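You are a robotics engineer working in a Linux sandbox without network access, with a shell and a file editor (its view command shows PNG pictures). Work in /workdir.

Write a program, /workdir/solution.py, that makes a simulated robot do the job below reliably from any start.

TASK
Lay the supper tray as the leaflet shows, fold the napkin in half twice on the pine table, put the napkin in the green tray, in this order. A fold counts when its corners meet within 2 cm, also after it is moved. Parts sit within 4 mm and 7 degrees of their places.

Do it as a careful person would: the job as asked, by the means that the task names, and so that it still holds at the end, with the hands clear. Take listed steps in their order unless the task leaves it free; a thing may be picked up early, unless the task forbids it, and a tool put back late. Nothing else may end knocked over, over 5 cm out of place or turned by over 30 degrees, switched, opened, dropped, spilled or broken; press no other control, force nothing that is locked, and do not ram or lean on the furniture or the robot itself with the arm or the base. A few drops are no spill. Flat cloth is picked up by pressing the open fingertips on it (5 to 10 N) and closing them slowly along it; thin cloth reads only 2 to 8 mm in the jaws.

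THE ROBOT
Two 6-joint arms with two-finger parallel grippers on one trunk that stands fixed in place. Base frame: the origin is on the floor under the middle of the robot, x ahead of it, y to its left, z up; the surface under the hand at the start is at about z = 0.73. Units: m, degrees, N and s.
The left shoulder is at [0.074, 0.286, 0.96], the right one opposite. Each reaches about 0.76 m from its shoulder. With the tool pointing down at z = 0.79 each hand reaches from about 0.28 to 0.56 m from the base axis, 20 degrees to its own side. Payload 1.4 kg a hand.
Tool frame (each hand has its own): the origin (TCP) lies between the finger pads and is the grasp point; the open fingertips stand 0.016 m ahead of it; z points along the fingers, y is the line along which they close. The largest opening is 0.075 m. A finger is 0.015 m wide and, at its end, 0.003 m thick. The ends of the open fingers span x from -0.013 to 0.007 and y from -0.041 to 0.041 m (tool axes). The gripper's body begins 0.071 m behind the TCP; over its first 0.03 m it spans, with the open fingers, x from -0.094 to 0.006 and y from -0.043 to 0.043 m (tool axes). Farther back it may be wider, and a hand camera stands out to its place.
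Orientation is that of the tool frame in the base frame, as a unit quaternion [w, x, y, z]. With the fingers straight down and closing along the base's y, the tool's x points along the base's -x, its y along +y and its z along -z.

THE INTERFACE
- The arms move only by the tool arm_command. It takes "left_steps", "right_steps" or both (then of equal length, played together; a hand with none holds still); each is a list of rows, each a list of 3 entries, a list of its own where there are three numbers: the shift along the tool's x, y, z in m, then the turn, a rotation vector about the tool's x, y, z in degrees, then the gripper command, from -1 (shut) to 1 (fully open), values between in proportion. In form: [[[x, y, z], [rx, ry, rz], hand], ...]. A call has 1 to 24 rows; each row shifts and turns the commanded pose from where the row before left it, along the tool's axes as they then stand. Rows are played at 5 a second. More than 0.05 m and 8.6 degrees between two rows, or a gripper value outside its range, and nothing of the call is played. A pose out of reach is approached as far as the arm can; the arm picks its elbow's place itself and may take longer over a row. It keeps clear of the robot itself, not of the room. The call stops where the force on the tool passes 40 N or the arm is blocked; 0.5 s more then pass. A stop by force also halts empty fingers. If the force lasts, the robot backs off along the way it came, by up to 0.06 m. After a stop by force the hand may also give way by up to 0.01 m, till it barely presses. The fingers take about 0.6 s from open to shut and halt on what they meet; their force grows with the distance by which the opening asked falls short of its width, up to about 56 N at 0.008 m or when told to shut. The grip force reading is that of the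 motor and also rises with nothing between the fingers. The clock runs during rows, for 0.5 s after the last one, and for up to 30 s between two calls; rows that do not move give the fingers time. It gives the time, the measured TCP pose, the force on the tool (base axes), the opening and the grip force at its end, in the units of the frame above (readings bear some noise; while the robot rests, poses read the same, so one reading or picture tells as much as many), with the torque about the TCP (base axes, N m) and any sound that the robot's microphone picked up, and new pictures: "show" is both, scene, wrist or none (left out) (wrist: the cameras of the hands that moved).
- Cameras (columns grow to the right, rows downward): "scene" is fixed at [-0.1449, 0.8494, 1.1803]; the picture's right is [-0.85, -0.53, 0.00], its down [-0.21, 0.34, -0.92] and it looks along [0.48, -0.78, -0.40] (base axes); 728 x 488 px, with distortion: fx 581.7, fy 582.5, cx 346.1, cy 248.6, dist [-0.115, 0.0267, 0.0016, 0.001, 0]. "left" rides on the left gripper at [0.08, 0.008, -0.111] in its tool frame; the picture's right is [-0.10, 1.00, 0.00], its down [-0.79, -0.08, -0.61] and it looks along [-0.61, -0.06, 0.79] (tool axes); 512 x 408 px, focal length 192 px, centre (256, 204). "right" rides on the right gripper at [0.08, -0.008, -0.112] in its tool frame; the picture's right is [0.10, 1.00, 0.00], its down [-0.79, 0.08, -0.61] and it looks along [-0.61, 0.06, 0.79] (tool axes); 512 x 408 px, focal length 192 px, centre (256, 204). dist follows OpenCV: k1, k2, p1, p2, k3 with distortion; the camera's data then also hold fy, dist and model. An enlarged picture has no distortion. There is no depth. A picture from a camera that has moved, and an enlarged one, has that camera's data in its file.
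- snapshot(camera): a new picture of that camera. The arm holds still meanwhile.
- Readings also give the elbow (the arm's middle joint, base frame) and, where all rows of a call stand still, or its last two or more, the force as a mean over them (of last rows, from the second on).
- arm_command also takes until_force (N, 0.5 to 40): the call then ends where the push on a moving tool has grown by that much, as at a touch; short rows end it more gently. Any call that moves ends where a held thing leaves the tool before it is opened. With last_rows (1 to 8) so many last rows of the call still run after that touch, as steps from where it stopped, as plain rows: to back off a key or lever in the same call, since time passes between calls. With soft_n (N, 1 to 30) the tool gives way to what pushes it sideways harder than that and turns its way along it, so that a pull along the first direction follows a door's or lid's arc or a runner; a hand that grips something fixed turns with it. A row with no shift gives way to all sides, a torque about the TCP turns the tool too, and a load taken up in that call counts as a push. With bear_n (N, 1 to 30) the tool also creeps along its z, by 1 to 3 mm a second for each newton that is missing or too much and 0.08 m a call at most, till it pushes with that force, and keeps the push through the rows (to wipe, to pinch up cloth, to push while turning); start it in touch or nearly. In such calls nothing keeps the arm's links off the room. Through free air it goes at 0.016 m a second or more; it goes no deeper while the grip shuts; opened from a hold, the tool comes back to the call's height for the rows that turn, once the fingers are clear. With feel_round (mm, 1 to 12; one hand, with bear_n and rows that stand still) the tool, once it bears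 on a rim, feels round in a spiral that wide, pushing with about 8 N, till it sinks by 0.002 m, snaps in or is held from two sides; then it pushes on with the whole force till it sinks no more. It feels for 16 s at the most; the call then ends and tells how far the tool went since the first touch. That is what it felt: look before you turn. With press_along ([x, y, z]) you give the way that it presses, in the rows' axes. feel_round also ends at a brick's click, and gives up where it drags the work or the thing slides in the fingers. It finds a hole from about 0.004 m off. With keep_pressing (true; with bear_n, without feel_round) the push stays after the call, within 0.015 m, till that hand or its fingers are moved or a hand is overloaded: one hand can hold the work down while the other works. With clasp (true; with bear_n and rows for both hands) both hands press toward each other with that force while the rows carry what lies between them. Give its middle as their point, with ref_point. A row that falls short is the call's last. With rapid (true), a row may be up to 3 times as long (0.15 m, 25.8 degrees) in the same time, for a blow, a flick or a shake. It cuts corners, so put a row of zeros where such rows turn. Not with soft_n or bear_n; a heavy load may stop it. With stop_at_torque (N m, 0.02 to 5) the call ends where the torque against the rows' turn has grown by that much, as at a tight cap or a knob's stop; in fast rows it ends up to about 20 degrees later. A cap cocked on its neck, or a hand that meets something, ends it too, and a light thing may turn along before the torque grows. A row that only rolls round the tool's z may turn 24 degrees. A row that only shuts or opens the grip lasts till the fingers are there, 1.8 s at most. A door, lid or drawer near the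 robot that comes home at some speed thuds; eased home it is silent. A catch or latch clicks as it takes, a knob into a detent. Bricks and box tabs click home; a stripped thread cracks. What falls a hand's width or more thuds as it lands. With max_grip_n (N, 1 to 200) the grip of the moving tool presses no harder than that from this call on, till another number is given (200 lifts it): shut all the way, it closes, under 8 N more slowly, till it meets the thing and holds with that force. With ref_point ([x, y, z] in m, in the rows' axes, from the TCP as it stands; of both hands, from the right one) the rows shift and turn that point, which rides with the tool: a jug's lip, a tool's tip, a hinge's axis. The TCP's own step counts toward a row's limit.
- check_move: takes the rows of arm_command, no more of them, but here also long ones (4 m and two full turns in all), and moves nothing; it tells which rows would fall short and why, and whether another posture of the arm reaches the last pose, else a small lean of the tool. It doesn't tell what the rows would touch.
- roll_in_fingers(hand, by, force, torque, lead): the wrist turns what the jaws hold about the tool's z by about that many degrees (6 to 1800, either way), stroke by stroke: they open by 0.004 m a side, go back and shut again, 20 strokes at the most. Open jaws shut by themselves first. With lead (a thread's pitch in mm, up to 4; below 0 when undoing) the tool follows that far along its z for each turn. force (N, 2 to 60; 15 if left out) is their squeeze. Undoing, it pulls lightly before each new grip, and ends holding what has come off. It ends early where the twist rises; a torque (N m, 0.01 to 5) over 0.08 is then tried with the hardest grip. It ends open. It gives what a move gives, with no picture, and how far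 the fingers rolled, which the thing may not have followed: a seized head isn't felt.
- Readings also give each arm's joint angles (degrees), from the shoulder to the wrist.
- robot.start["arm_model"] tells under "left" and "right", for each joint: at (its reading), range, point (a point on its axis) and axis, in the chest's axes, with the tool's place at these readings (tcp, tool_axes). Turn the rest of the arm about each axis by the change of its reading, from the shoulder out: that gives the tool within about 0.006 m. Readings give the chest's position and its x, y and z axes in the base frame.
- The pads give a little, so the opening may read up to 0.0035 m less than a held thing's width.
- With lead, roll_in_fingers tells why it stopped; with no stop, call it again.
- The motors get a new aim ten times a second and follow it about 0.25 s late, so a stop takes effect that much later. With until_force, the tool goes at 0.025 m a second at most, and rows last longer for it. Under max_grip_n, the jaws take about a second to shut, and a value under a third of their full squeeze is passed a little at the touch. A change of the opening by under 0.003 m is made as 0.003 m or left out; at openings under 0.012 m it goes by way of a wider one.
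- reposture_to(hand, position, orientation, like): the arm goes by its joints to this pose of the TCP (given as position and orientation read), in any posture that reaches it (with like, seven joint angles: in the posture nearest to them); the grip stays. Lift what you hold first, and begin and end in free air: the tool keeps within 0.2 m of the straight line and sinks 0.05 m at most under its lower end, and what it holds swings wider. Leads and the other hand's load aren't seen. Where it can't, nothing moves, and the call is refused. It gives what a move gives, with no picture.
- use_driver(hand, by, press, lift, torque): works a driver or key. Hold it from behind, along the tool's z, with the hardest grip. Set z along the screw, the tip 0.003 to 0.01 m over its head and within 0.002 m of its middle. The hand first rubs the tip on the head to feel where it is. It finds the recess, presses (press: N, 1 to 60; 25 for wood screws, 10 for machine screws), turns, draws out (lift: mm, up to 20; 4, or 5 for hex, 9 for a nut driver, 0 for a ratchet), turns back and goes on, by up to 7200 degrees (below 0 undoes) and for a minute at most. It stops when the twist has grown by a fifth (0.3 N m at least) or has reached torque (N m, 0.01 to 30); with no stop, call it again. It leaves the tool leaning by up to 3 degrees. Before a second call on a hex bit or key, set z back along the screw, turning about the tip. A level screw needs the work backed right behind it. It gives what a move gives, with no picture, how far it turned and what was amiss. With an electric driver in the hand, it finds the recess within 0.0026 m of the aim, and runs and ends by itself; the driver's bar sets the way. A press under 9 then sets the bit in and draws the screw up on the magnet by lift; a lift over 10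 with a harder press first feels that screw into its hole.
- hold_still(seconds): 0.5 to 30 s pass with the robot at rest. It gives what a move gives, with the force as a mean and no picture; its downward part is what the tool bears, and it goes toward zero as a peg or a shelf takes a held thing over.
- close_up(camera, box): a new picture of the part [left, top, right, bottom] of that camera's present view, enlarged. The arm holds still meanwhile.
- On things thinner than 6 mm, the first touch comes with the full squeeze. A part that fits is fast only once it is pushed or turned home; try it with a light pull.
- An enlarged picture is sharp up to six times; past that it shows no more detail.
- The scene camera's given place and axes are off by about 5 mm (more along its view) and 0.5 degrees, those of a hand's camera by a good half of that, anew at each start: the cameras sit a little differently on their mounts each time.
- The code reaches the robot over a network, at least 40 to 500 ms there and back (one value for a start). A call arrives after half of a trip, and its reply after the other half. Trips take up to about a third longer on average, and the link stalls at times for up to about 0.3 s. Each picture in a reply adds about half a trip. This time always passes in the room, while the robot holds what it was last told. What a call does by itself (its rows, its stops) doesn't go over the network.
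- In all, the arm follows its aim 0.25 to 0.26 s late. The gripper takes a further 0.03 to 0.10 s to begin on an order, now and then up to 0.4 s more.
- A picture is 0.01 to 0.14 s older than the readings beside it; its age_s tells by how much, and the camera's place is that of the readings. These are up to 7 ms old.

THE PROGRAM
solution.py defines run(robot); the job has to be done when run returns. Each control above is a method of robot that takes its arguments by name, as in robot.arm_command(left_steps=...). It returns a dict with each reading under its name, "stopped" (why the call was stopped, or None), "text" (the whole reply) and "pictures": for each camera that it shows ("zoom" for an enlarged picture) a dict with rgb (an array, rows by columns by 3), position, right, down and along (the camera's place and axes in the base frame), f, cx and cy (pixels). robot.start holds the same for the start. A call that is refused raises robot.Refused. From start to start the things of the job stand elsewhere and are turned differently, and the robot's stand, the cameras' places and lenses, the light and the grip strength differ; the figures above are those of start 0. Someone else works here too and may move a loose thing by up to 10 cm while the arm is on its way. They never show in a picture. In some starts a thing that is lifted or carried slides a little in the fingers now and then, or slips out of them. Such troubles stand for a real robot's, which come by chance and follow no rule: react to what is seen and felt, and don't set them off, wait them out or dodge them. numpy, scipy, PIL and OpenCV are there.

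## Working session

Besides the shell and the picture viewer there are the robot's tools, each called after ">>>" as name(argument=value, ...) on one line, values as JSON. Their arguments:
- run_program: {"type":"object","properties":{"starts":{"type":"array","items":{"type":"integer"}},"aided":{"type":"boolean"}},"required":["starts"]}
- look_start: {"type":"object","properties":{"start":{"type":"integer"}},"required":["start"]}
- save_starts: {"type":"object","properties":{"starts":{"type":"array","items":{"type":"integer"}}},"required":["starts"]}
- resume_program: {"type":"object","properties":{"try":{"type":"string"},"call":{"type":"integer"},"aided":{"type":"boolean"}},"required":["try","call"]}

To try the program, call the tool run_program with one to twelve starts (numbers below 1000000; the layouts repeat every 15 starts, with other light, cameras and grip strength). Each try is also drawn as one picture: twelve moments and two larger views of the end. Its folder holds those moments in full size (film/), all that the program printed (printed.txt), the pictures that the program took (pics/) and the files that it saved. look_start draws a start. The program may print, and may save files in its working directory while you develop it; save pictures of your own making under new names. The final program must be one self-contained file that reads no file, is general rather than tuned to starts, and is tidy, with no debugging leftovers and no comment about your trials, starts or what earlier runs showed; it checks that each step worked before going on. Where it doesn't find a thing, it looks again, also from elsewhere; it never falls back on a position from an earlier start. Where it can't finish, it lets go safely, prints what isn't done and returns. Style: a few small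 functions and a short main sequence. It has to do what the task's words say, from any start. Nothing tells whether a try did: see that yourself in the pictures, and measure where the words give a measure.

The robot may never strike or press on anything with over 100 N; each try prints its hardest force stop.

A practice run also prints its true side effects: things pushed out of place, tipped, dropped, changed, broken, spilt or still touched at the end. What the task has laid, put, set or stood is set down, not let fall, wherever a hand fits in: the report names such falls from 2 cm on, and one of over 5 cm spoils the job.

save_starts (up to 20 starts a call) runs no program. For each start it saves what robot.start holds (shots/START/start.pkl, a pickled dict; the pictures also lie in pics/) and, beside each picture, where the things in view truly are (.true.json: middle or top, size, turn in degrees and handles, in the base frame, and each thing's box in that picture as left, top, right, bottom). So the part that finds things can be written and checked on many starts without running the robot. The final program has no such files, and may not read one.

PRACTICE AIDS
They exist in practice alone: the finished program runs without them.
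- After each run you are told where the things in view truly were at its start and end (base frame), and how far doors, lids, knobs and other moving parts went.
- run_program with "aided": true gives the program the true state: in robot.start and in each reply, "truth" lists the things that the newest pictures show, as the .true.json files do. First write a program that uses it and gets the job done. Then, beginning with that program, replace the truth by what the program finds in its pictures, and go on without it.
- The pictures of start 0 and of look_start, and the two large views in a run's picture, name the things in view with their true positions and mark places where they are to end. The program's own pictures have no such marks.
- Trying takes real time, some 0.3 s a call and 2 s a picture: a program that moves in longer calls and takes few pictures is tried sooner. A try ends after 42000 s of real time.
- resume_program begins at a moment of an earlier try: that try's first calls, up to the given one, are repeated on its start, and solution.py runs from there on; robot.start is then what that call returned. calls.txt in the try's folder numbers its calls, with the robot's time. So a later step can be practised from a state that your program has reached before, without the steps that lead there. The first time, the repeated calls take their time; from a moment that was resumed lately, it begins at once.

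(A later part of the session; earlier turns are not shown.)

View /workdir/dev/m1.jpg

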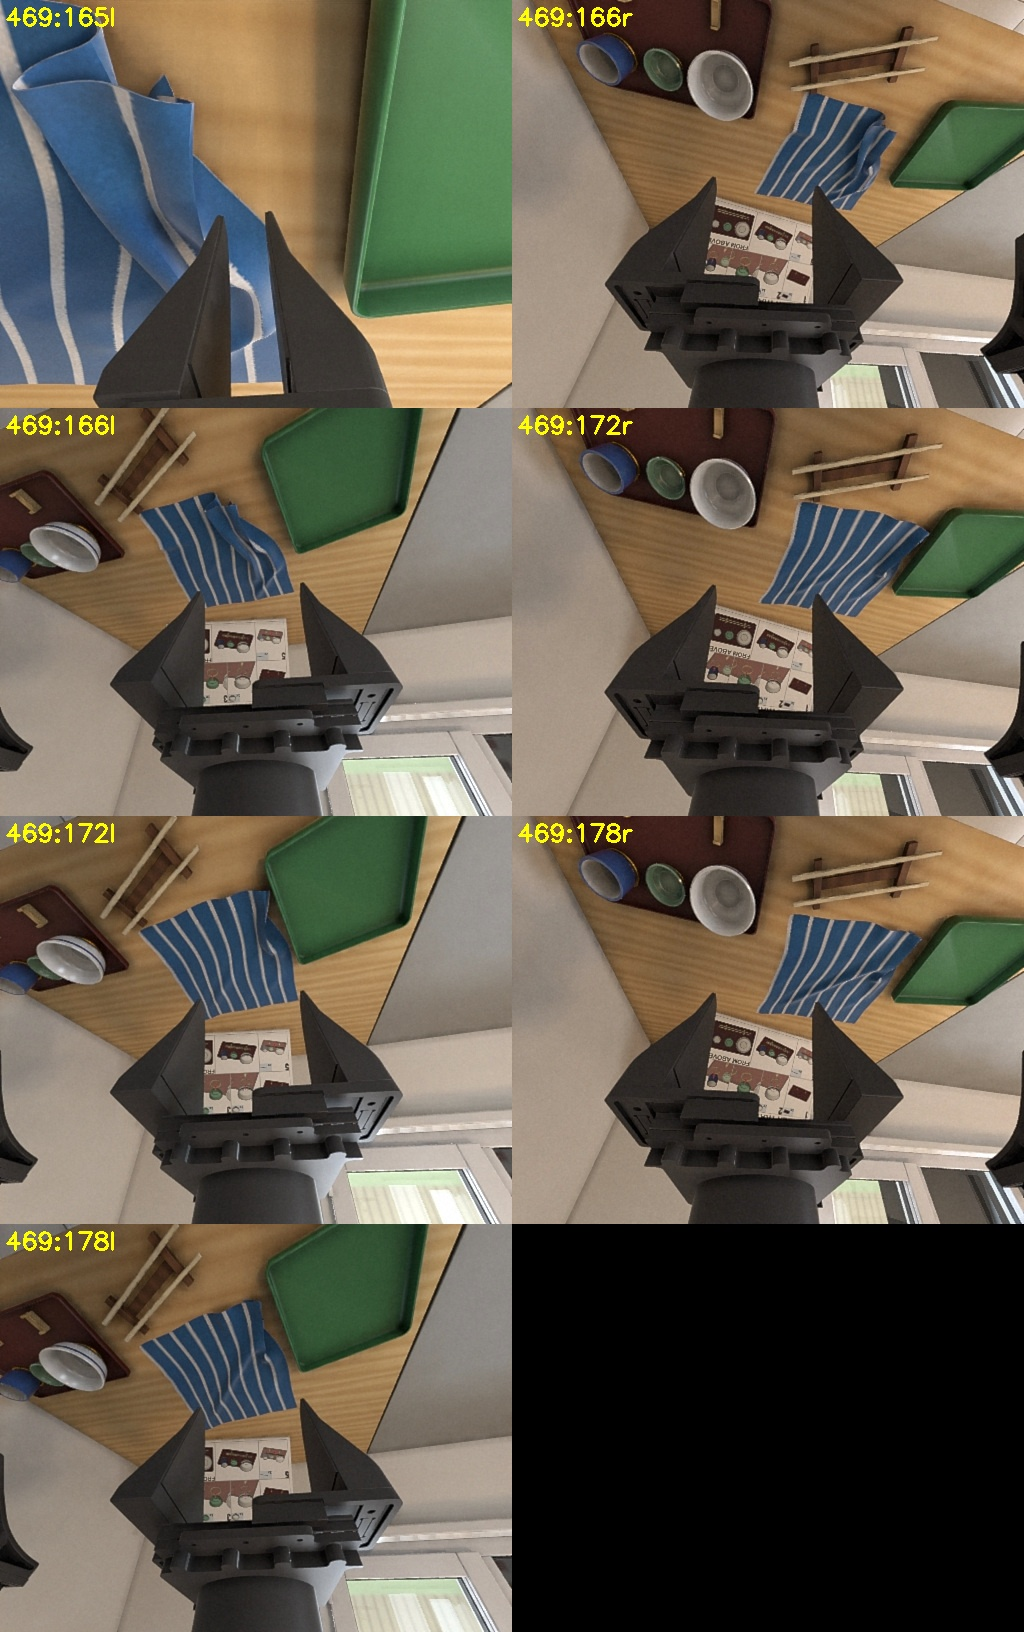

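```bash
cd /workdir; ls runs | tail -30; ls runs/106* | head -30; for f in $(grep -l "NOTE lever" runs/*/*/out.txt runs/*/out.txt 2>/dev/null | tail -14); do echo "== $f"; grep "NOTE lever\|NOTE corner\|NOTE spread" $f | cut -c1-110 | head -48; done 2>/dev/null | head -330
```

```text
105_start457
106_start397
106_start400
106_start409
106_start411
106_start422
106_start433
106_start442
106_start457
106_start458
106_start459
106_start460
106_start469
107_start476
107_start477
107_start478
107_start479
107_start480
107_start481
107_start482
107_start483
107_start484
107_start485
107_start486
107_start487
108_start422
109_start397
110_start442
111_start397
112_start409
runs/106_start397:
calls.txt
film
film.png
log.pkl
out.txt
pics
printed.txt
solution.py

runs/106_start400:
calls.txt
film
film.png
log.pkl
out.txt
pics
printed.txt
solution.py

runs/106_start409:
calls.txt
film
film.png
log.pkl
out.txt
pics
printed.txt
solution.py

== runs/077_start274/out.txt
   NOTE corner 0.0018
   NOTE lever 0.7 -1.3 0.0018 20 0.09 5 [0.5, 1.3, 11.1] None
   NOTE lever 0.7 4.1 0.0018 24 0.11 5 [-0.5, 2.0, 10.0] None
   NOTE lever 0.7 8.0 0.0018 24 0.34 5 [0.8, 0.2, 10.1] None
   NOTE lever 0.7 11.6 0.0018 25 0.52 6 [-0.3, -0.5, 11.4] None
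   NOTE lever 0.8 15.0 0.0019 25 0.64 7 [0.6, -1.0, 11.1] None
   NOTE lever 1.0 18.7 0.0019 26 0.68 8 [0.9, -0.9, 10.4] None
   NOTE lever 1.2000000000000002 22.5 0.0019 27 0.78 9 [-0.2, 1.6, 11.0] None
   NOTE lever 1.4000000000000001 26.3 0.0021 29 0.91 10 [0.4, 1.3, 10.5] None
   NOTE lever 1.6 30.6 0.0018 30 0.21 8 [2.2, 0.5, 5.5] None
== runs/078_start289/out.txt
   NOTE corner 0.0018
   NOTE lever 0.7 -0.3 0.0018 25 0.15 3 [0.2, 2.3, 12.7] None
   NOTE lever 0.7 4.7 0.0018 28 0.17 4 [-0.2, 2.3, 12.3] None
   NOTE lever 0.7 8.8 0.0018 30 0.14 3 [0.2, 3.1, 12.4] None
   NOTE lever 0.7 12.4 0.0018 29 0.12 3 [-0.1, 1.7, 10.8] None
   NOTE lever 0.8 15.9 0.0018 29 0.12 3 [0.7, 2.1, 9.7] None
   NOTE lever 1.0 19.9 0.0018 29 0.07 4 [-0.2, 2.3, 8.0] None
   NOTE lever 1.2000000000000002 24.4 0.0018 32 0.11 3 [0.1, 3.5, 10.1] None
   NOTE lever 1.4000000000000001 29.1 0.0018 34 0.29 4 [-0.4, 1.6, 8.2] None
   NOTE lever 1.6 33.8 0.0018 37 0.43 7 [0.0, 2.5, 9.6] None
   NOTE lever 1.8 38.9 0.0018 39 0.68 10 [0.2, 2.6, 9.2] None
   NOTE lever 2.0 44.6 0.0018 41 0.63 14 [-1.1, 4.3, 10.5] None
   NOTE lever 2.2 50.5 0.0018 42 0.91 17 [-1.4, 6.4, 13.1] None
   NOTE lever 2.4000000000000004 57.1 0.0018 43 0.35 22 [1.6, 4.2, 10.1] None
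== runs/079_start295/out.txt
   NOTE spread [ 30. -40.   7.] gain 175 slack 6 [0, 2] 
   NOTE spread [ -3. -10.   1.] gain 9 slack 3 [0, 2] 
   NOTE spread [-3. -9.  1.] gain 8 slack 1 [0, 2] 
   NOTE spread [-3. -4.  1.] gain 4 slack 2 [0, 2] caught
   NOTE corner 0.0019
   NOTE lever 0.7 -0.8 0.0019 24 0.1 5 [1.6, 0.4, 13.2] None
   NOTE lever 0.7 3.8 0.0019 27 0.13 5 [0.4, 1.7, 11.5] None
   NOTE lever 0.7 7.7 0.0019 27 0.14 5 [0.2, 2.3, 11.0] None
   NOTE lever 0.7 11.1 0.0019 26 0.13 5 [0.0, 1.9, 11.8] None
   NOTE lever 0.8 14.7 0.0019 26 0.11 5 [1.1, 1.7, 11.8] None
   NOTE lever 1.0 18.7 0.0019 26 0.12 5 [0.1, 2.0, 10.1] None
   NOTE lever 1.2000000000000002 23.7 0.0019 29 0.11 5 [2.4, 2.3, 9.6] None
   NOTE lever 1.4000000000000001 29.1 0.0019 33 0.07 5 [-0.3, 1.8, 6.9] None
   NOTE lever 1.6 34.7 0.0019 38 0.09 5 [0.3, 1.8, 6.8] None
   NOTE lever 1.8 40.4 0.0019 43 0.24 6 [1.1, -0.8, 6.2] None
   NOTE lever 2.0 46.6 0.0019 48 0.4 11 [0.8, 1.9, 8.1] None
   NOTE lever 2.2 52.8 0.0019 52 0.6 17 [-0.3, 3.0, 10.2] None
   NOTE lever 2.4000000000000004 59.8 0.0019 53 0.7 24 [-0.4, 3.8, 11.9] None
   NOTE spread [  8. -25.   2.] gain 48 slack 54 [1, 2] 
   NOTE spread [ 18. -15.  -5.] gain 32 slack 40 [1, 2] 
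   NOTE spread [ 12. -20.  -3.] gain 25 slack 31 [1, 2] 
   NOTE spread [ 13. -21.  -3.] gain 23 slack 31 [1, 2] 
   NOTE spread [ 13. -15.  -5.] gain 15 slack 33 [1, 3] 
   NOTE spread [-5. -9. -0.] gain 7 slack 35 [1, 2] 
   NOTE spread [  2. -10.   0.] gain 6 slack 29 [1, 2] 
== runs/079_start304/out.txt
   NOTE spread [-16.  -3.   8.] gain 17 slack 0 [1, 3] 
   NOTE spread [-3. -7.  5.] gain 16 slack 11 [0, 2] caught
   NOTE corner 0.0066
   NOTE lever 0.7 -0.6 0.0066 25 0.07 4 [-1.8, 2.8, 12.4] None
   NOTE lever 0.7 4.2 0.0016 29 0.06 4 [-0.7, 2.4, 10.1] None
   NOTE lever 0.7 8.4 0.0016 31 0.09 4 [-0.1, 2.2, 8.6] None
   NOTE lever 0.7 11.6 0.0016 31 0.09 4 [-0.4, 2.0, 10.5] None
   NOTE lever 0.8 14.7 0.0016 31 0.09 3 [0.0, 2.9, 10.9] None
   NOTE lever 1.0 18.3 0.0016 32 0.06 3 [0.9, 2.4, 7.7] None
   NOTE lever 1.2000000000000002 22.6 0.0016 34 0.12 3 [-0.6, 2.8, 8.2] None
   NOTE lever 1.4000000000000001 27.1 0.0016 36 0.05 3 [0.8, 2.1, 6.8] None
   NOTE lever 1.6 31.6 0.0016 37 0.34 5 [1.1, 2.4, 7.1] None
   NOTE lever 1.8 36.4 0.0016 40 0.6 7 [-0.6, 3.5, 9.5] None
   NOTE lever 2.0 41.5 0.0016 42 0.73 10 [0.2, 5.0, 10.0] None
   NOTE lever 2.2 46.9 0.0016 43 0.79 14 [0.1, 4.4, 10.9] None
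   NOTE lever 2.4000000000000004 52.7 0.0016 44 0.22 17 [1.2, 2.3, 7.9] None
   NOTE spread [  8. -17.   7.] gain 74 slack 55 [1, 3] 
   NOTE spread [  2. -19.  -2.] gain 10 slack 47 [1, 2] 
   NOTE spread [  8. -15.  -2.] gain 8 slack 23 [1, 3] 
   NOTE spread [ 18. -16.  -2.] gain 24 slack 25 [1, 2] 
   NOTE spread [ 15. -11.  -3.] gain 11 slack 20 [1, 3] 
   NOTE spread [ 16. -12.  -3.] gain 11 slack 19 [1, 3] 
   NOTE spread [ 9. -3. -2.] gain 3 slack 12 [0, 2] 
== runs/079_start309/out.txt
   NOTE spread [  6. -31.   6.] gain 104 slack 6 [0, 2] 
   NOTE spread [-3. -4.  2.] gain 8 slack 5 [0, 2] caught
   NOTE corner 0.0016
   NOTE lever 0.7 -0.9 0.0016 21 0.05 5 [2.8, 0.8, 10.4] None
   NOTE lever 0.7 3.6 0.0016 24 0.13 5 [0.9, 2.6, 11.8] None
   NOTE lever 0.7 7.3 0.0016 24 0.13 5 [0.6, 2.2, 11.4] None
   NOTE lever 0.7 10.5 0.0016 24 0.13 5 [0.3, 2.7, 10.5] None
   NOTE lever 0.8 14.2 0.0016 24 0.08 5 [0.1, 2.7, 9.4] None
   NOTE lever 1.0 18.1 0.0016 26 0.09 5 [0.9, 1.4, 7.3] None
   NOTE lever 1.2000000000000002 22.9 0.0016 30 0.08 5 [1.9, 0.4, 6.1] None
   NOTE lever 1.4000000000000001 28.3 0.0016 35 0.09 5 [0.0, 1.3, 6.0] None
   NOTE lever 1.6 34.5 0.0016 43 0.1 6 [-1.1, 0.6, 5.2] None
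   NOTE lever 1.8 41.0 0.0016 52 0.06 6 [-0.1, 1.7, 5.9] None
   NOTE lever 2.0 47.4 0.0016 60 0.45 8 [-1.7, 0.0, 8.1] None
   NOTE lever 2.2 54.1 0.0016 68 0.45 14 [0.8, -0.5, 7.0] None
   NOTE lever 2.4000000000000004 61.4 0.0016 75 0.96 25 [-3.4, 4.9, 13.5] None
   NOTE spread [12. -5. -4.] gain 15 slack 43 [1, 2] 
   NOTE spread [12. -9. -3.] gain 9 slack 35 [1, 2] 
   NOTE spread [ 12. -11.  -2.] gain 11 slack 23 [1, 2] 
   NOTE spread [14. -9. -3.] gain 9 slack 11 [0, 2] 
   NOTE spread [14. -9. -3.] gain 9 slack 10 [0, 2] 
   NOTE spread [ 18. -12.  -6.] gain 16 slack 13 [0, 2] 
   NOTE spread [-2.  4.  2.] gain 3 slack 7 [1, 3] 
   NOTE spread [-2.  4.  2.] gain 3 slack 7 [1, 3] 
== runs/079_start319/out.txt
   NOTE spread [-16.  -0.   8.] gain 15 slack 0 [0, 2] 
   NOTE spread [-2. -6.  4.] gain 16 slack 14 [0, 2] caught
   NOTE corner 0.0061
   NOTE lever 0.7 -0.6 0.0017 25 0.07 4 [-0.3, 1.0, 10.5] None
   NOTE lever 0.7 4.5 0.0017 30 0.1 4 [0.6, 1.6, 7.0] None
   NOTE lever 0.7 8.0 0.0017 31 0.13 4 [0.6, 3.2, 10.3] None
   NOTE lever 0.7 11.6 0.0017 30 0.12 3 [-0.5, 2.5, 9.0] None
   NOTE lever 0.8 15.0 0.0017 31 0.14 3 [-0.4, 1.4, 9.7] None
   NOTE lever 1.0 19.0 0.0017 32 0.11 3 [-0.7, 2.2, 7.1] None
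   NOTE lever 1.2000000000000002 23.2 0.0017 34 0.12 3 [-0.4, 2.1, 7.8] None
   NOTE lever 1.4000000000000001 27.6 0.0017 35 0.12 3 [0.4, 2.4, 6.0] None
   NOTE lever 1.6 32.4 0.0017 37 0.41 5 [0.4, 3.9, 8.1] None
   NOTE lever 1.8 37.3 0.0017 40 0.64 7 [-0.3, 2.7, 8.4] None
   NOTE lever 2.0 42.0 0.0017 42 0.84 10 [0.0, 4.4, 11.6] None
   NOTE lever 2.2 47.0 0.0017 42 0.57 14 [-0.8, 6.1, 9.6] None
   NOTE lever 2.4000000000000004 53.2 0.0017 43 0.63 17 [-1.2, 5.3, 9.6] None
   NOTE lever 2.6 60.1 0.0017 43 0.79 21 [-1.0, 5.9, 9.5] None
   NOTE spread [ 20. -55.   9.] gain 212 slack 0 [1, 3] 
   NOTE spread [ -9. -19.   6.] gain 40 slack 23 [0, 2] caught
   NOTE corner 0.002
   NOTE lever 0.7 -1.4 0.002 22 0.14 3 [1.0, 1.1, 13.3] None
   NOTE lever 0.7 2.8 0.002 26 0.08 3 [0.9, 1.5, 7.6] None
   NOTE lever 0.7 6.7 0.002 27 0.13 3 [1.3, 2.2, 9.5] None
   NOTE lever 0.7 9.9 0.002 27 0.12 3 [-0.6, 2.5, 11.1] None
   NOTE lever 0.8 13.2 0.002 26 0.09 3 [0.2, 2.8, 10.1] None
   NOTE lever 1.0 16.9 0.002 27 0.15 3 [-0.2, 3.9, 10.2] None
   NOTE lever 1.2000000000000002 21.1 0.002 28 0.15 3 [2.0, 2.4, 7.6] None
   NOTE lever 1.4000000000000001 25.3 0.002 29 0.06 3 [-0.7, 3.2, 6.8] None
   NOTE lever 1.6 30.1 0.002 34 0.25 4 [-1.3, 2.1, 6.2] None
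   NOTE lever 1.8 35.1 0.002 38 0.42 7 [0.4, 4.8, 8.5] None
   NOTE lever 2.0 40.6 0.002 41 0.59 9 [-0.1, 2.3, 9.2] None
   NOTE lever 2.2 45.7 0.002 41 0.21 12 [1.3, 2.6, 5.0] None
   NOTE spread [  2. -13.   1.] gain 11 slack 72 [1, 3] 
   NOTE spread [ 23. -32.  -3.] gain 53 slack 42 [1, 2] 
   NOTE spread [ 22. -23.  -5.] gain 21 slack 26 [1, 3] 
   NOTE spread [-1. -4.  1.] gain 4 slack 24 [0, 2] 
   NOTE spread [-1. -5.  1.] gain 4 slack 24 [0, 2] 
   NOTE spread [-1.  3.  2.] gain 1 slack 13 [1, 3] 
== runs/079_start334/out.txt
   NOTE spread [-15.  -1.   9.] gain 17 slack 0 [1, 3] 
   NOTE spread [-0. -8.  4.] gain 19 slack 15 [0, 2] caught
   NOTE corner 0.007
   NOTE lever 0.7 -0.5 0.0018 24 0.07 3 [-0.4, 1.3, 12.3] None
   NOTE lever 0.7 5.0 0.0018 29 0.09 3 [-0.5, 2.9, 11.9] None
   NOTE lever 0.7 8.9 0.0018 29 0.14 3 [0.5, 2.2, 10.8] None
   NOTE lever 0.7 12.5 0.0018 29 0.13 2 [0.8, 2.5, 8.5] None
   NOTE lever 0.8 16.2 0.0018 28 0.08 2 [1.1, 1.8, 9.4] None
   NOTE lever 1.0 20.2 0.0018 29 0.05 2 [0.8, 2.0, 6.9] None
   NOTE lever 1.2000000000000002 24.4 0.0018 30 0.08 2 [-0.3, 2.9, 7.4] None
   NOTE lever 1.4000000000000001 28.9 0.0018 32 0.24 2 [-0.4, 1.0, 7.4] None
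   NOTE lever 1.6 33.6 0.0018 34 0.4 4 [-1.3, 2.6, 8.1] None
   NOTE lever 1.8 38.6 0.0018 36 0.64 7 [1.3, 2.1, 8.3] None
   NOTE lever 2.0 43.6 0.0018 38 0.73 11 [-0.6, 3.8, 9.6] None
   NOTE lever 2.2 49.4 0.0018 39 0.77 14 [-0.7, 4.7, 9.7] None
   NOTE lever 2.4000000000000004 55.6 0.0018 39 0.74 18 [-0.3, 5.7, 10.8] None
   NOTE lever 2.6 62.5 0.0018 38 0.69 21 [-0.6, 3.4, 8.9] None
   NOTE spread [ 25. -51.  10.] gain 216 slack 0 [1, 3] 
   NOTE spread [ -8. -23.   6.] gain 57 slack 35 [0, 2] caught
   NOTE corner 0.002
   NOTE lever 0.7 -1.2 0.002 23 0.18 2 [0.6, 2.1, 13.0] None
   NOTE lever 0.7 2.9 0.002 27 0.16 2 [-0.8, 1.7, 10.9] None
   NOTE lever 0.7 6.6 0.002 29 0.16 2 [0.7, 2.8, 9.2] None
   NOTE lever 0.7 10.0 0.002 29 0.11 2 [0.2, 2.0, 8.9] None
   NOTE lever 0.8 13.5 0.002 29 0.14 2 [0.8, 1.8, 9.5] None
   NOTE lever 1.0 16.9 0.002 29 0.15 2 [0.2, 3.3, 10.3] None
   NOTE lever 1.2000000000000002 21.0 0.002 32 0.08 2 [0.1, 2.6, 7.0] None
   NOTE lever 1.4000000000000001 25.6 0.002 34 0.07 2 [0.3, 2.7, 6.2] None
   NOTE lever 1.6 30.5 0.002 38 0.26 2 [-0.6, 2.7, 6.2] None
   NOTE lever 1.8 35.4 0.002 41 0.5 5 [-0.1, 4.4, 9.7] None
   NOTE lever 2.0 40.5 0.002 43 0.65 8 [-0.5, 4.3, 9.2] None
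   NOTE lever 2.2 45.7 0.002 45 0.28 11 [0.4, 1.9, 7.8] None
   NOTE spread [ -3. -19.   4.] gain 35 slack 76 [1, 3] 
   NOTE spread [ 32. -34.  -4.] gain 73 slack 43 [1, 2] 
   NOTE spread [ 21. -25.  -6.] gain 17 slack 52 [1, 3] 
   NOTE spread [ 19. -18.  -2.] gain 30 slack 37 [0, 2] 
   NOTE spread [-7.  4.  1.] gain 2 slack 44 [1, 3] 
   NOTE spread [ 16. -15.  -3.] gain 19 slack 29 [0, 2] 
   NOTE spread [ 16. -15.  -3.] gain 20 slack 29 [0, 2] 
   NOTE spread [-1. -2.  1.] gain 2 slack 5 [1, 3] 
== runs/098_start349/out.txt
   NOTE spread [-15.  -4.   7.] gain 17 slack 0 [1, 3] 
   NOTE spread [-1. -6.  4.] gain 16 slack 18 [0, 2] caught
   NOTE corner 0.0019
   NOTE lever 0.7 -1.0 0.0019 22 0.11 3 [1.5, 1.3, 10.7] None
   NOTE lever 0.7 3.2 0.0019 26 0.14 3 [0.2, 2.3, 10.4] None
   NOTE lever 0.7 6.8 0.0019 27 0.18 3 [1.7, 1.0, 10.3] None
   NOTE lever 0.7 10.0 0.0019 27 0.15 3 [-1.3, 2.6, 11.4] None
   NOTE lever 0.8 13.4 0.0019 26 0.15 3 [1.3, 1.6, 9.9] None
   NOTE lever 1.0 17.3 0.0019 27 0.12 3 [0.1, 1.7, 9.6] None
   NOTE lever 1.2000000000000002 21.9 0.0019 30 0.06 3 [0.7, 2.2, 7.7] None
   NOTE lever 1.4000000000000001 26.6 0.0019 34 0.09 3 [-0.6, 3.4, 5.9] None
   NOTE lever 1.6 31.2 0.0019 36 0.29 4 [0.9, 1.6, 7.3] None
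   NOTE lever 1.8 36.2 0.0019 38 0.49 7 [-0.9, 2.4, 8.7] None
   NOTE lever 2.0 41.1 0.0019 40 0.66 10 [-0.9, 3.5, 9.0] None
   NOTE lever 2.2 46.0 0.0019 41 0.79 13 [-1.0, 4.8, 11.3] None
   NOTE lever 2.4000000000000004 51.8 0.0019 42 0.63 17 [0.7, 5.9, 10.0] None
   NOTE lever 2.6 58.5 0.0019 42 0.77 21 [-0.9, 5.6, 10.9] None
   NOTE spread [ 23. -57.  10.] gain 225 slack 0 [1, 3] 
   NOTE spread [ -8. -19.   5.] gain 39 slack 28 [0, 2] 
   NOTE spread [ -2. -14.   2.] gain 15 slack 18 [0, 2] 
   NOTE spread [-2. -9.  2.] gain 11 slack 27 [0, 2] caught
   NOTE corner 0.0019
   NOTE lever 0.7 -1.5 0.0019 22 0.17 2 [0.1, 1.5, 12.0] None
   NOTE lever 0.7 2.5 0.0019 26 0.13 2 [0.9, 2.8, 10.6] None
   NOTE lever 0.7 5.7 0.0019 27 0.18 2 [0.2, 2.4, 12.0] None
   NOTE lever 0.7 8.8 0.0019 26 0.22 2 [-1.4, 2.4, 10.3] None
   NOTE lever 0.8 12.0 0.0019 27 0.19 2 [-1.1, 3.4, 12.3] None
   NOTE lever 1.0 15.0 0.0019 27 0.2 2 [0.1, 3.9, 9.7] None
   NOTE lever 1.2000000000000002 18.8 0.0019 27 0.3 2 [0.7, 3.0, 10.1] None
   NOTE lever 1.4000000000000001 22.9 0.0019 29 0.45 4 [-1.0, 3.3, 10.2] None
   NOTE lever 1.6 27.3 0.0019 31 0.85 6 [0.2, 3.6, 12.1] None
   NOTE lever 1.8 31.7 0.0019 33 0.13 5 [-0.7, 1.2, 5.6] None
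   NOTE spread [ -1. -10.   4.] gain 21 slack 55 [1, 3] 
   NOTE spread [ 17. -24.  -2.] gain 44 slack 48 [1, 2] 
   NOTE spread [ 12. -15.  -3.] gain 13 slack 40 [1, 3] 
   NOTE spread [  1. -14.   1.] gain 16 slack 43 [1, 2] 
   NOTE spread [ 14. -14.  -1.] gain 23 slack 35 [1, 3] 
   NOTE spread [ 14. -16.  -1.] gain 24 slack 33 [1, 2] 
   NOTE spread [ 16. -16.  -1.] gain 32 slack 33 [1, 3] 
   NOTE spread [ 14. -21.  -2.] gain 22 slack 32 [1, 2] 
   NOTE spread [ 12. -16.  -3.] gain 13 slack 36 [1, 3] 
   NOTE spread [ 14. -17.  -1.] gain 24 slack 32 [1, 2] 
   NOTE spread [ 15. -16.  -2.] gain 25 slack 34 [1, 3] 
   NOTE spread [ 13. -17.  -1.] gain 25 slack 33 [0, 2] 
   NOTE spread [ 0. -4. -0.] gain 3 slack 4 [1, 3] 
   NOTE spread [-1. -2.  1.] gain 3 slack 6 [1, 3] 
== runs/098_start364/out.txt
   NOTE spread [-17.  -2.   9.] gain 18 slack 0 [1, 3] 
   NOTE spread [-2. -8.  4.] gain 16 slack 17 [0, 2] caught
   NOTE corner 0.0018
   NOTE lever 0.7 -1.1 0.0018 23 0.15 3 [0.3, 0.9, 12.5] None
   NOTE lever 0.7 3.2 0.0018 28 0.19 3 [0.4, 2.1, 10.8] None
   NOTE lever 0.7 7.0 0.0018 30 0.26 3 [0.5, 2.0, 12.1] None
   NOTE lever 0.7 10.5 0.0018 32 0.37 3 [-1.3, 1.1, 12.0] None
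   NOTE lever 0.8 14.0 0.0018 33 0.48 3 [-0.5, 1.0, 11.0] None
   NOTE lever 1.0 17.6 0.0018 34 0.56 5 [0.9, 1.7, 10.8] None
   NOTE lever 1.2000000000000002 21.6 0.0019 36 0.74 6 [0.4, 3.4, 14.4] None
   NOTE lever 1.4000000000000001 25.8 0.0022 36 0.75 7 [0.3, 2.7, 12.0] None
   NOTE lever 1.6 30.4 0.0026 38 0.89 9 [-2.2, 4.8, 13.7] None
   NOTE lever 1.8 35.0 0.0032 39 0.97 11 [-1.1, 4.1, 12.7] None
   NOTE lever 2.0 40.4 0.0018 41 0.25 10 [1.7, 1.5, 6.9] None
   NOTE spread [ 10. -32.   7.] gain 121 slack 0 [1, 3] 
   NOTE spread [ -7. -11.   4.] gain 13 slack 17 [0, 2] 
   NOTE spread [-5. -6.  1.] gain 5 slack 14 [0, 2] 
   NOTE spread [-5. -6.  2.] gain 5 slack 12 [0, 2] 
   NOTE spread [  0. -11.  -1.] gain 4 slack 16 [0, 2] 
   NOTE spread [-4.  2.  2.] gain 1 slack 6 [1, 3] 
== runs/098_start379/out.txt
   NOTE spread [-16.  -1.   8.] gain 16 slack 0 [1, 3] 
   NOTE spread [  4. -12.   3.] gain 22 slack 14 [0, 2] caught
   NOTE corner 0.0019
   NOTE lever 0.7 -0.7 0.0019 23 0.08 3 [1.6, 1.9, 14.2] None
   NOTE lever 0.7 3.8 0.0019 27 0.1 3 [1.4, 2.1, 11.0] None
   NOTE lever 0.7 7.4 0.0019 27 0.11 3 [-0.2, 3.0, 11.1] None
   NOTE lever 0.7 10.9 0.0019 26 0.08 3 [0.5, 2.7, 10.8] None
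   NOTE lever 0.8 14.5 0.0019 26 0.11 3 [1.0, 3.4, 10.8] None
   NOTE lever 1.0 18.5 0.0019 26 0.09 3 [0.4, 1.4, 7.8] None
   NOTE lever 1.2000000000000002 23.1 0.0019 28 0.05 2 [-0.4, 1.1, 6.3] None
   NOTE lever 1.4000000000000001 27.9 0.0019 30 0.11 2 [-0.7, 2.3, 7.6] None
   NOTE lever 1.6 32.7 0.0019 33 0.46 5 [1.0, 1.6, 9.6] None
   NOTE lever 1.8 37.8 0.0019 34 0.78 8 [0.3, 2.4, 10.1] None
   NOTE lever 2.0 42.8 0.0019 36 0.76 11 [-0.8, 3.1, 10.7] None
   NOTE lever 2.2 48.4 0.0019 36 0.81 15 [0.1, 5.1, 11.5] None
   NOTE lever 2.4000000000000004 54.6 0.0019 37 0.28 19 [-0.1, 2.4, 8.0] None
   NOTE spread [ 14. -18.   6.] gain 93 slack 56 [1, 3] 
   NOTE spread [ -4. -20.  -0.] gain 15 slack 49 [1, 2] 
   NOTE spread [ 3. -3. -1.] gain 1 slack 3 [0, 2] 
   NOTE spread [ 3. -3. -1.] gain 1 slack 2 [0, 2] 
== runs/099_start394/out.txt
   NOTE spread [-17.   0.   9.] gain 17 slack 0 [1, 3] 
   NOTE spread [-2. -7.  4.] gain 17 slack 15 [0, 2] caught
   NOTE corner 0.0016
   NOTE lever 0.7 -0.6 0.0016 24 0.12 3 [-0.2, 2.0, 13.1] None
   NOTE lever 0.7 4.1 0.0016 29 0.17 3 [-0.4, 2.3, 11.8] None
   NOTE lever 0.7 7.6 0.0016 30 0.17 3 [-0.6, 2.4, 11.2] None
   NOTE lever 0.7 11.2 0.0016 30 0.17 3 [1.0, 2.4, 10.3] None
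   NOTE lever 0.8 14.6 0.0016 30 0.14 3 [-0.1, 3.5, 12.6] None
   NOTE lever 1.0 18.2 0.0016 31 0.14 4 [0.3, 1.9, 9.7] None
   NOTE lever 1.2000000000000002 22.6 0.0016 33 0.1 3 [-0.8, 2.6, 8.6] None
   NOTE lever 1.4000000000000001 27.1 0.0016 36 0.12 4 [-0.7, 3.0, 8.0] None
   NOTE lever 1.6 32.0 0.0016 39 0.37 5 [-0.8, 2.9, 8.6] None
   NOTE lever 1.8 37.2 0.0016 42 0.63 8 [-0.7, 4.0, 9.9] None
   NOTE lever 2.0 42.1 0.0016 43 0.83 11 [-1.2, 4.3, 11.5] None
   NOTE lever 2.2 47.3 0.0016 44 0.82 14 [-1.6, 6.0, 11.6] None
   NOTE lever 2.4000000000000004 53.6 0.0016 45 0.38 19 [0.9, 3.1, 8.9] None
   NOTE spread [ 10. -17.   4.] gain 51 slack 54 [1, 3] 
   NOTE spread [  5. -21.  -1.] gain 14 slack 30 [1, 2] 
   NOTE spread [ 7. -7. -3.] gain 2 slack 4 [0, 2] 
   NOTE spread [ 7. -7. -2.] gain 2 slack 4 [1, 3] 
== runs/105_start439/out.txt
   NOTE spread [-13.  -3.   7.] gain 16 slack 0 [1, 3] 
   NOTE spread [  0. -10.   4.] gain 21 slack 11 [0, 2] caught
   NOTE corner 0.0018
   NOTE lever 0.7 -0.6 0.0018 26 0.09 3 [-0.3, 2.7, 12.8] None
   NOTE lever 0.7 3.9 0.0018 30 0.15 3 [-0.5, 2.8, 11.6] None
   NOTE lever 0.7 7.3 0.0018 30 0.17 3 [0.5, 2.4, 12.9] None
   NOTE lever 0.7 10.6 0.0018 31 0.17 3 [-0.6, 1.9, 12.0] None
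   NOTE lever 0.8 13.7 0.0018 31 0.15 2 [-0.4, 2.7, 11.4] None
   NOTE lever 1.0 17.4 0.0018 33 0.18 2 [-0.2, 2.7, 9.2] None
   NOTE lever 1.2000000000000002 21.5 0.0018 36 0.15 3 [-0.6, 3.1, 9.5] None
   NOTE lever 1.4000000000000001 25.9 0.0018 37 0.15 4 [-0.4, 3.2, 8.0] None
   NOTE lever 1.6 30.6 0.0018 40 0.1 5 [-0.3, 2.9, 6.8] None
   NOTE lever 1.8 35.8 0.0018 45 0.42 8 [0.0, 4.3, 9.5] None
   NOTE lever 2.0 41.3 0.0018 49 0.87 10 [-1.8, 5.0, 13.4] None
   NOTE lever 2.2 46.3 0.0018 51 0.65 14 [-1.1, 4.7, 10.0] None
   NOTE lever 2.4000000000000004 52.2 0.0018 52 0.33 18 [0.4, 3.0, 9.7] None
   NOTE spread [  3. -22.   6.] gain 70 slack 49 [1, 3] 
   NOTE spread [  5. -17.  -2.] gain 8 slack 30 [1, 2] 
   NOTE spread [  6. -14.  -2.] gain 6 slack 26 [1, 2] 
   NOTE spread [  6. -12.  -3.] gain 3 slack 25 [1, 2] 
   NOTE spread [  6. -13.  -3.] gain 4 slack 24 [1, 2] 
   NOTE spread [  6. -12.  -3.] gain 4 slack 24 [1, 2] 
   NOTE spread [  6. -12.  -3.] gain 4 slack 26 [1, 2] 
   NOTE spread [  6. -13.  -3.] gain 4 slack 26 [1, 2] 
   NOTE spread [  7. -11.  -3.] gain 3 slack 24 [1, 2] 
   NOTE spread [  6. -12.  -3.] gain 4 slack 26 [1, 2] 
   NOTE spread [  6. -12.  -2.] gain 5 slack 26 [1, 2] 
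   NOTE spread [  7. -10.  -2.] gain 4 slack 26 [1, 2] 
   NOTE spread [  7. -11.  -2.] gain 5 slack 27 [1, 2] 
== runs/106_start409/out.txt
   NOTE spread [-15.  -4.   7.] gain 16 slack 2 [0, 2] 
   NOTE spread [-1. -9.  4.] gain 16 slack 14 [0, 2] caught
   NOTE corner 0.0016
   NOTE lever 0.7 -0.7 0.0016 23 0.1 3 [0.7, 1.5, 10.4] None
   NOTE lever 0.7 3.8 0.0016 26 0.13 3 [0.5, 1.0, 11.8] None
   NOTE lever 0.7 7.9 0.0016 27 0.15 3 [0.2, 2.6, 12.1] None
   NOTE lever 0.7 11.4 0.0016 27 0.11 3 [0.3, 1.8, 10.6] None
   NOTE lever 0.8 14.9 0.0016 27 0.08 3 [-0.2, 1.8, 9.5] None
```

```bash
cd /workdir; grep "NOTE lever\|NOTE corner\|NOTE spread" runs/106_start469/out.txt | cut -c1-90 | head -56
```

```text
   NOTE spread [-14.  -3.   7.] gain 17 slack 1 [0, 2] 
   NOTE spread [-1. -9.  4.] gain 15 slack 15 [0, 2] caught
   NOTE corner 0.0017
   NOTE lever 0.7 -0.7 0.0017 26 0.12 3 [-1.7, 2.0, 11.2] None
   NOTE lever 0.7 3.6 0.0017 30 0.13 3 [-1.0, 1.6, 12.6] None
   NOTE lever 0.7 6.9 0.0017 30 0.17 4 [0.5, 1.9, 11.3] None
   NOTE lever 0.7 10.5 0.0017 30 0.15 3 [-0.3, 3.3, 12.1] None
   NOTE lever 0.8 14.1 0.0017 31 0.15 3 [-0.3, 3.0, 10.1] None
   NOTE lever 1.0 17.8 0.0017 33 0.21 4 [1.5, 2.7, 10.7] None
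   NOTE lever 1.2000000000000002 21.9 0.0017 35 0.18 4 [-1.0, 2.7, 9.2] None
   NOTE lever 1.4000000000000001 26.5 0.0017 37 0.16 5 [-0.6, 2.3, 8.4] None
   NOTE lever 1.6 31.4 0.0017 40 0.2 6 [0.3, 1.2, 7.5] None
   NOTE lever 1.8 37.4 0.0017 45 0.57 9 [-1.6, 3.9, 10.5] None
   NOTE lever 2.0 43.1 0.0017 48 0.87 12 [-0.4, 7.2, 13.2] None
   NOTE lever 2.2 48.4 0.0017 49 0.21 16 [1.0, 2.9, 6.6] None
   NOTE spread [  9. -37.  10.] gain 150 slack 0 [1, 3] 
   NOTE spread [ -4. -17.   4.] gain 30 slack 17 [0, 2] caught
   NOTE corner 0.0017
   NOTE lever 0.7 -1.0 0.0017 24 0.15 3 [1.5, 1.3, 11.4] None
   NOTE lever 0.7 3.1 0.0017 27 0.16 3 [0.5, 3.0, 11.3] None
   NOTE lever 0.7 6.6 0.0017 28 0.23 3 [0.2, 1.9, 9.6] None
   NOTE lever 0.7 9.6 0.0017 28 0.21 4 [1.0, 1.3, 10.5] None
   NOTE lever 0.8 12.8 0.0017 29 0.17 3 [-0.2, 2.5, 10.5] None
   NOTE lever 1.0 16.5 0.0017 30 0.18 4 [0.5, 2.9, 9.2] None
   NOTE lever 1.2000000000000002 21.1 0.0017 35 0.1 5 [0.5, 1.4, 7.3] None
   NOTE lever 1.4000000000000001 26.6 0.0017 43 0.09 5 [-0.6, 1.6, 6.7] None
   NOTE lever 1.6 32.3 0.0017 51 0.06 6 [0.0, 0.8, 5.1] None
   NOTE lever 1.8 38.0 0.0017 60 0.09 7 [-0.4, 0.4, 4.9] None
   NOTE lever 2.0 43.8 0.0017 69 0.07 7 [2.2, 1.8, 4.6] None
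   NOTE lever 2.2 49.9 0.0017 77 0.64 8 [-0.2, 1.7, 7.9] None
   NOTE lever 2.4000000000000004 55.2 0.0017 83 1.02 17 [-5.1, 5.5, 13.1] None
   NOTE lever 2.6 61.5 0.0017 85 1.17 27 [-6.0, 6.4, 14.4] None
   NOTE spread [ 2.  2. -3.] gain 20 slack 86 [1, 3] 
   NOTE spread [ 15. -22.   1.] gain 50 slack 27 [1, 3] 
   NOTE spread [  7. -23.  -0.] gain 24 slack 52 [1, 2] 
   NOTE spread [ 13. -22.  -1.] gain 25 slack 43 [1, 2] 
   NOTE spread [ 12. -12.  -5.] gain 3 slack 46 [1, 2] 
   NOTE spread [ 14. -19.  -2.] gain 17 slack 47 [1, 2] 
   NOTE spread [ 13. -17.  -1.] gain 21 slack 47 [1, 2] 
   NOTE spread [ 16. -21.  -0.] gain 36 slack 49 [1, 2] 
   NOTE spread [ 15. -22.   0.] gain 43 slack 49 [1, 2] 
   NOTE spread [ 17. -21.  -1.] gain 37 slack 52 [1, 2] 
   NOTE spread [ 17. -24.   0.] gain 51 slack 50 [1, 2] 
   NOTE spread [ 17. -22.  -0.] gain 46 slack 49 [1, 2] 
   NOTE spread [ 16. -22.  -0.] gain 41 slack 50 [1, 2] 
   NOTE spread [ 17. -23.   1.] gain 51 slack 51 [1, 2] 
   NOTE spread [ 18. -23.   0.] gain 50 slack 55 [1, 2] 
   NOTE spread [ 17. -24.   0.] gain 52 slack 49 [1, 2] 
   NOTE spread [ 18. -22.  -1.] gain 42 slack 49 [1, 2] 
   NOTE spread [ 16. -23.  -0.] gain 39 slack 48 [1, 2] 
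   NOTE spread [ 18. -24.  -0.] gain 49 slack 49 [1, 2] 
   NOTE spread [ 17. -23.  -0.] gain 47 slack 48 [1, 2] 
   NOTE spread [ 17. -23.  -0.] gain 44 slack 49 [1, 2] 
   NOTE spread [ 18. -24.   0.] gain 51 slack 49 [1, 2] 
   NOTE spread [ 17. -24.   0.] gain 50 slack 47 [1, 2] 
   NOTE spread [ 19. -23.  -1.] gain 47 slack 48 [1, 2] 
```

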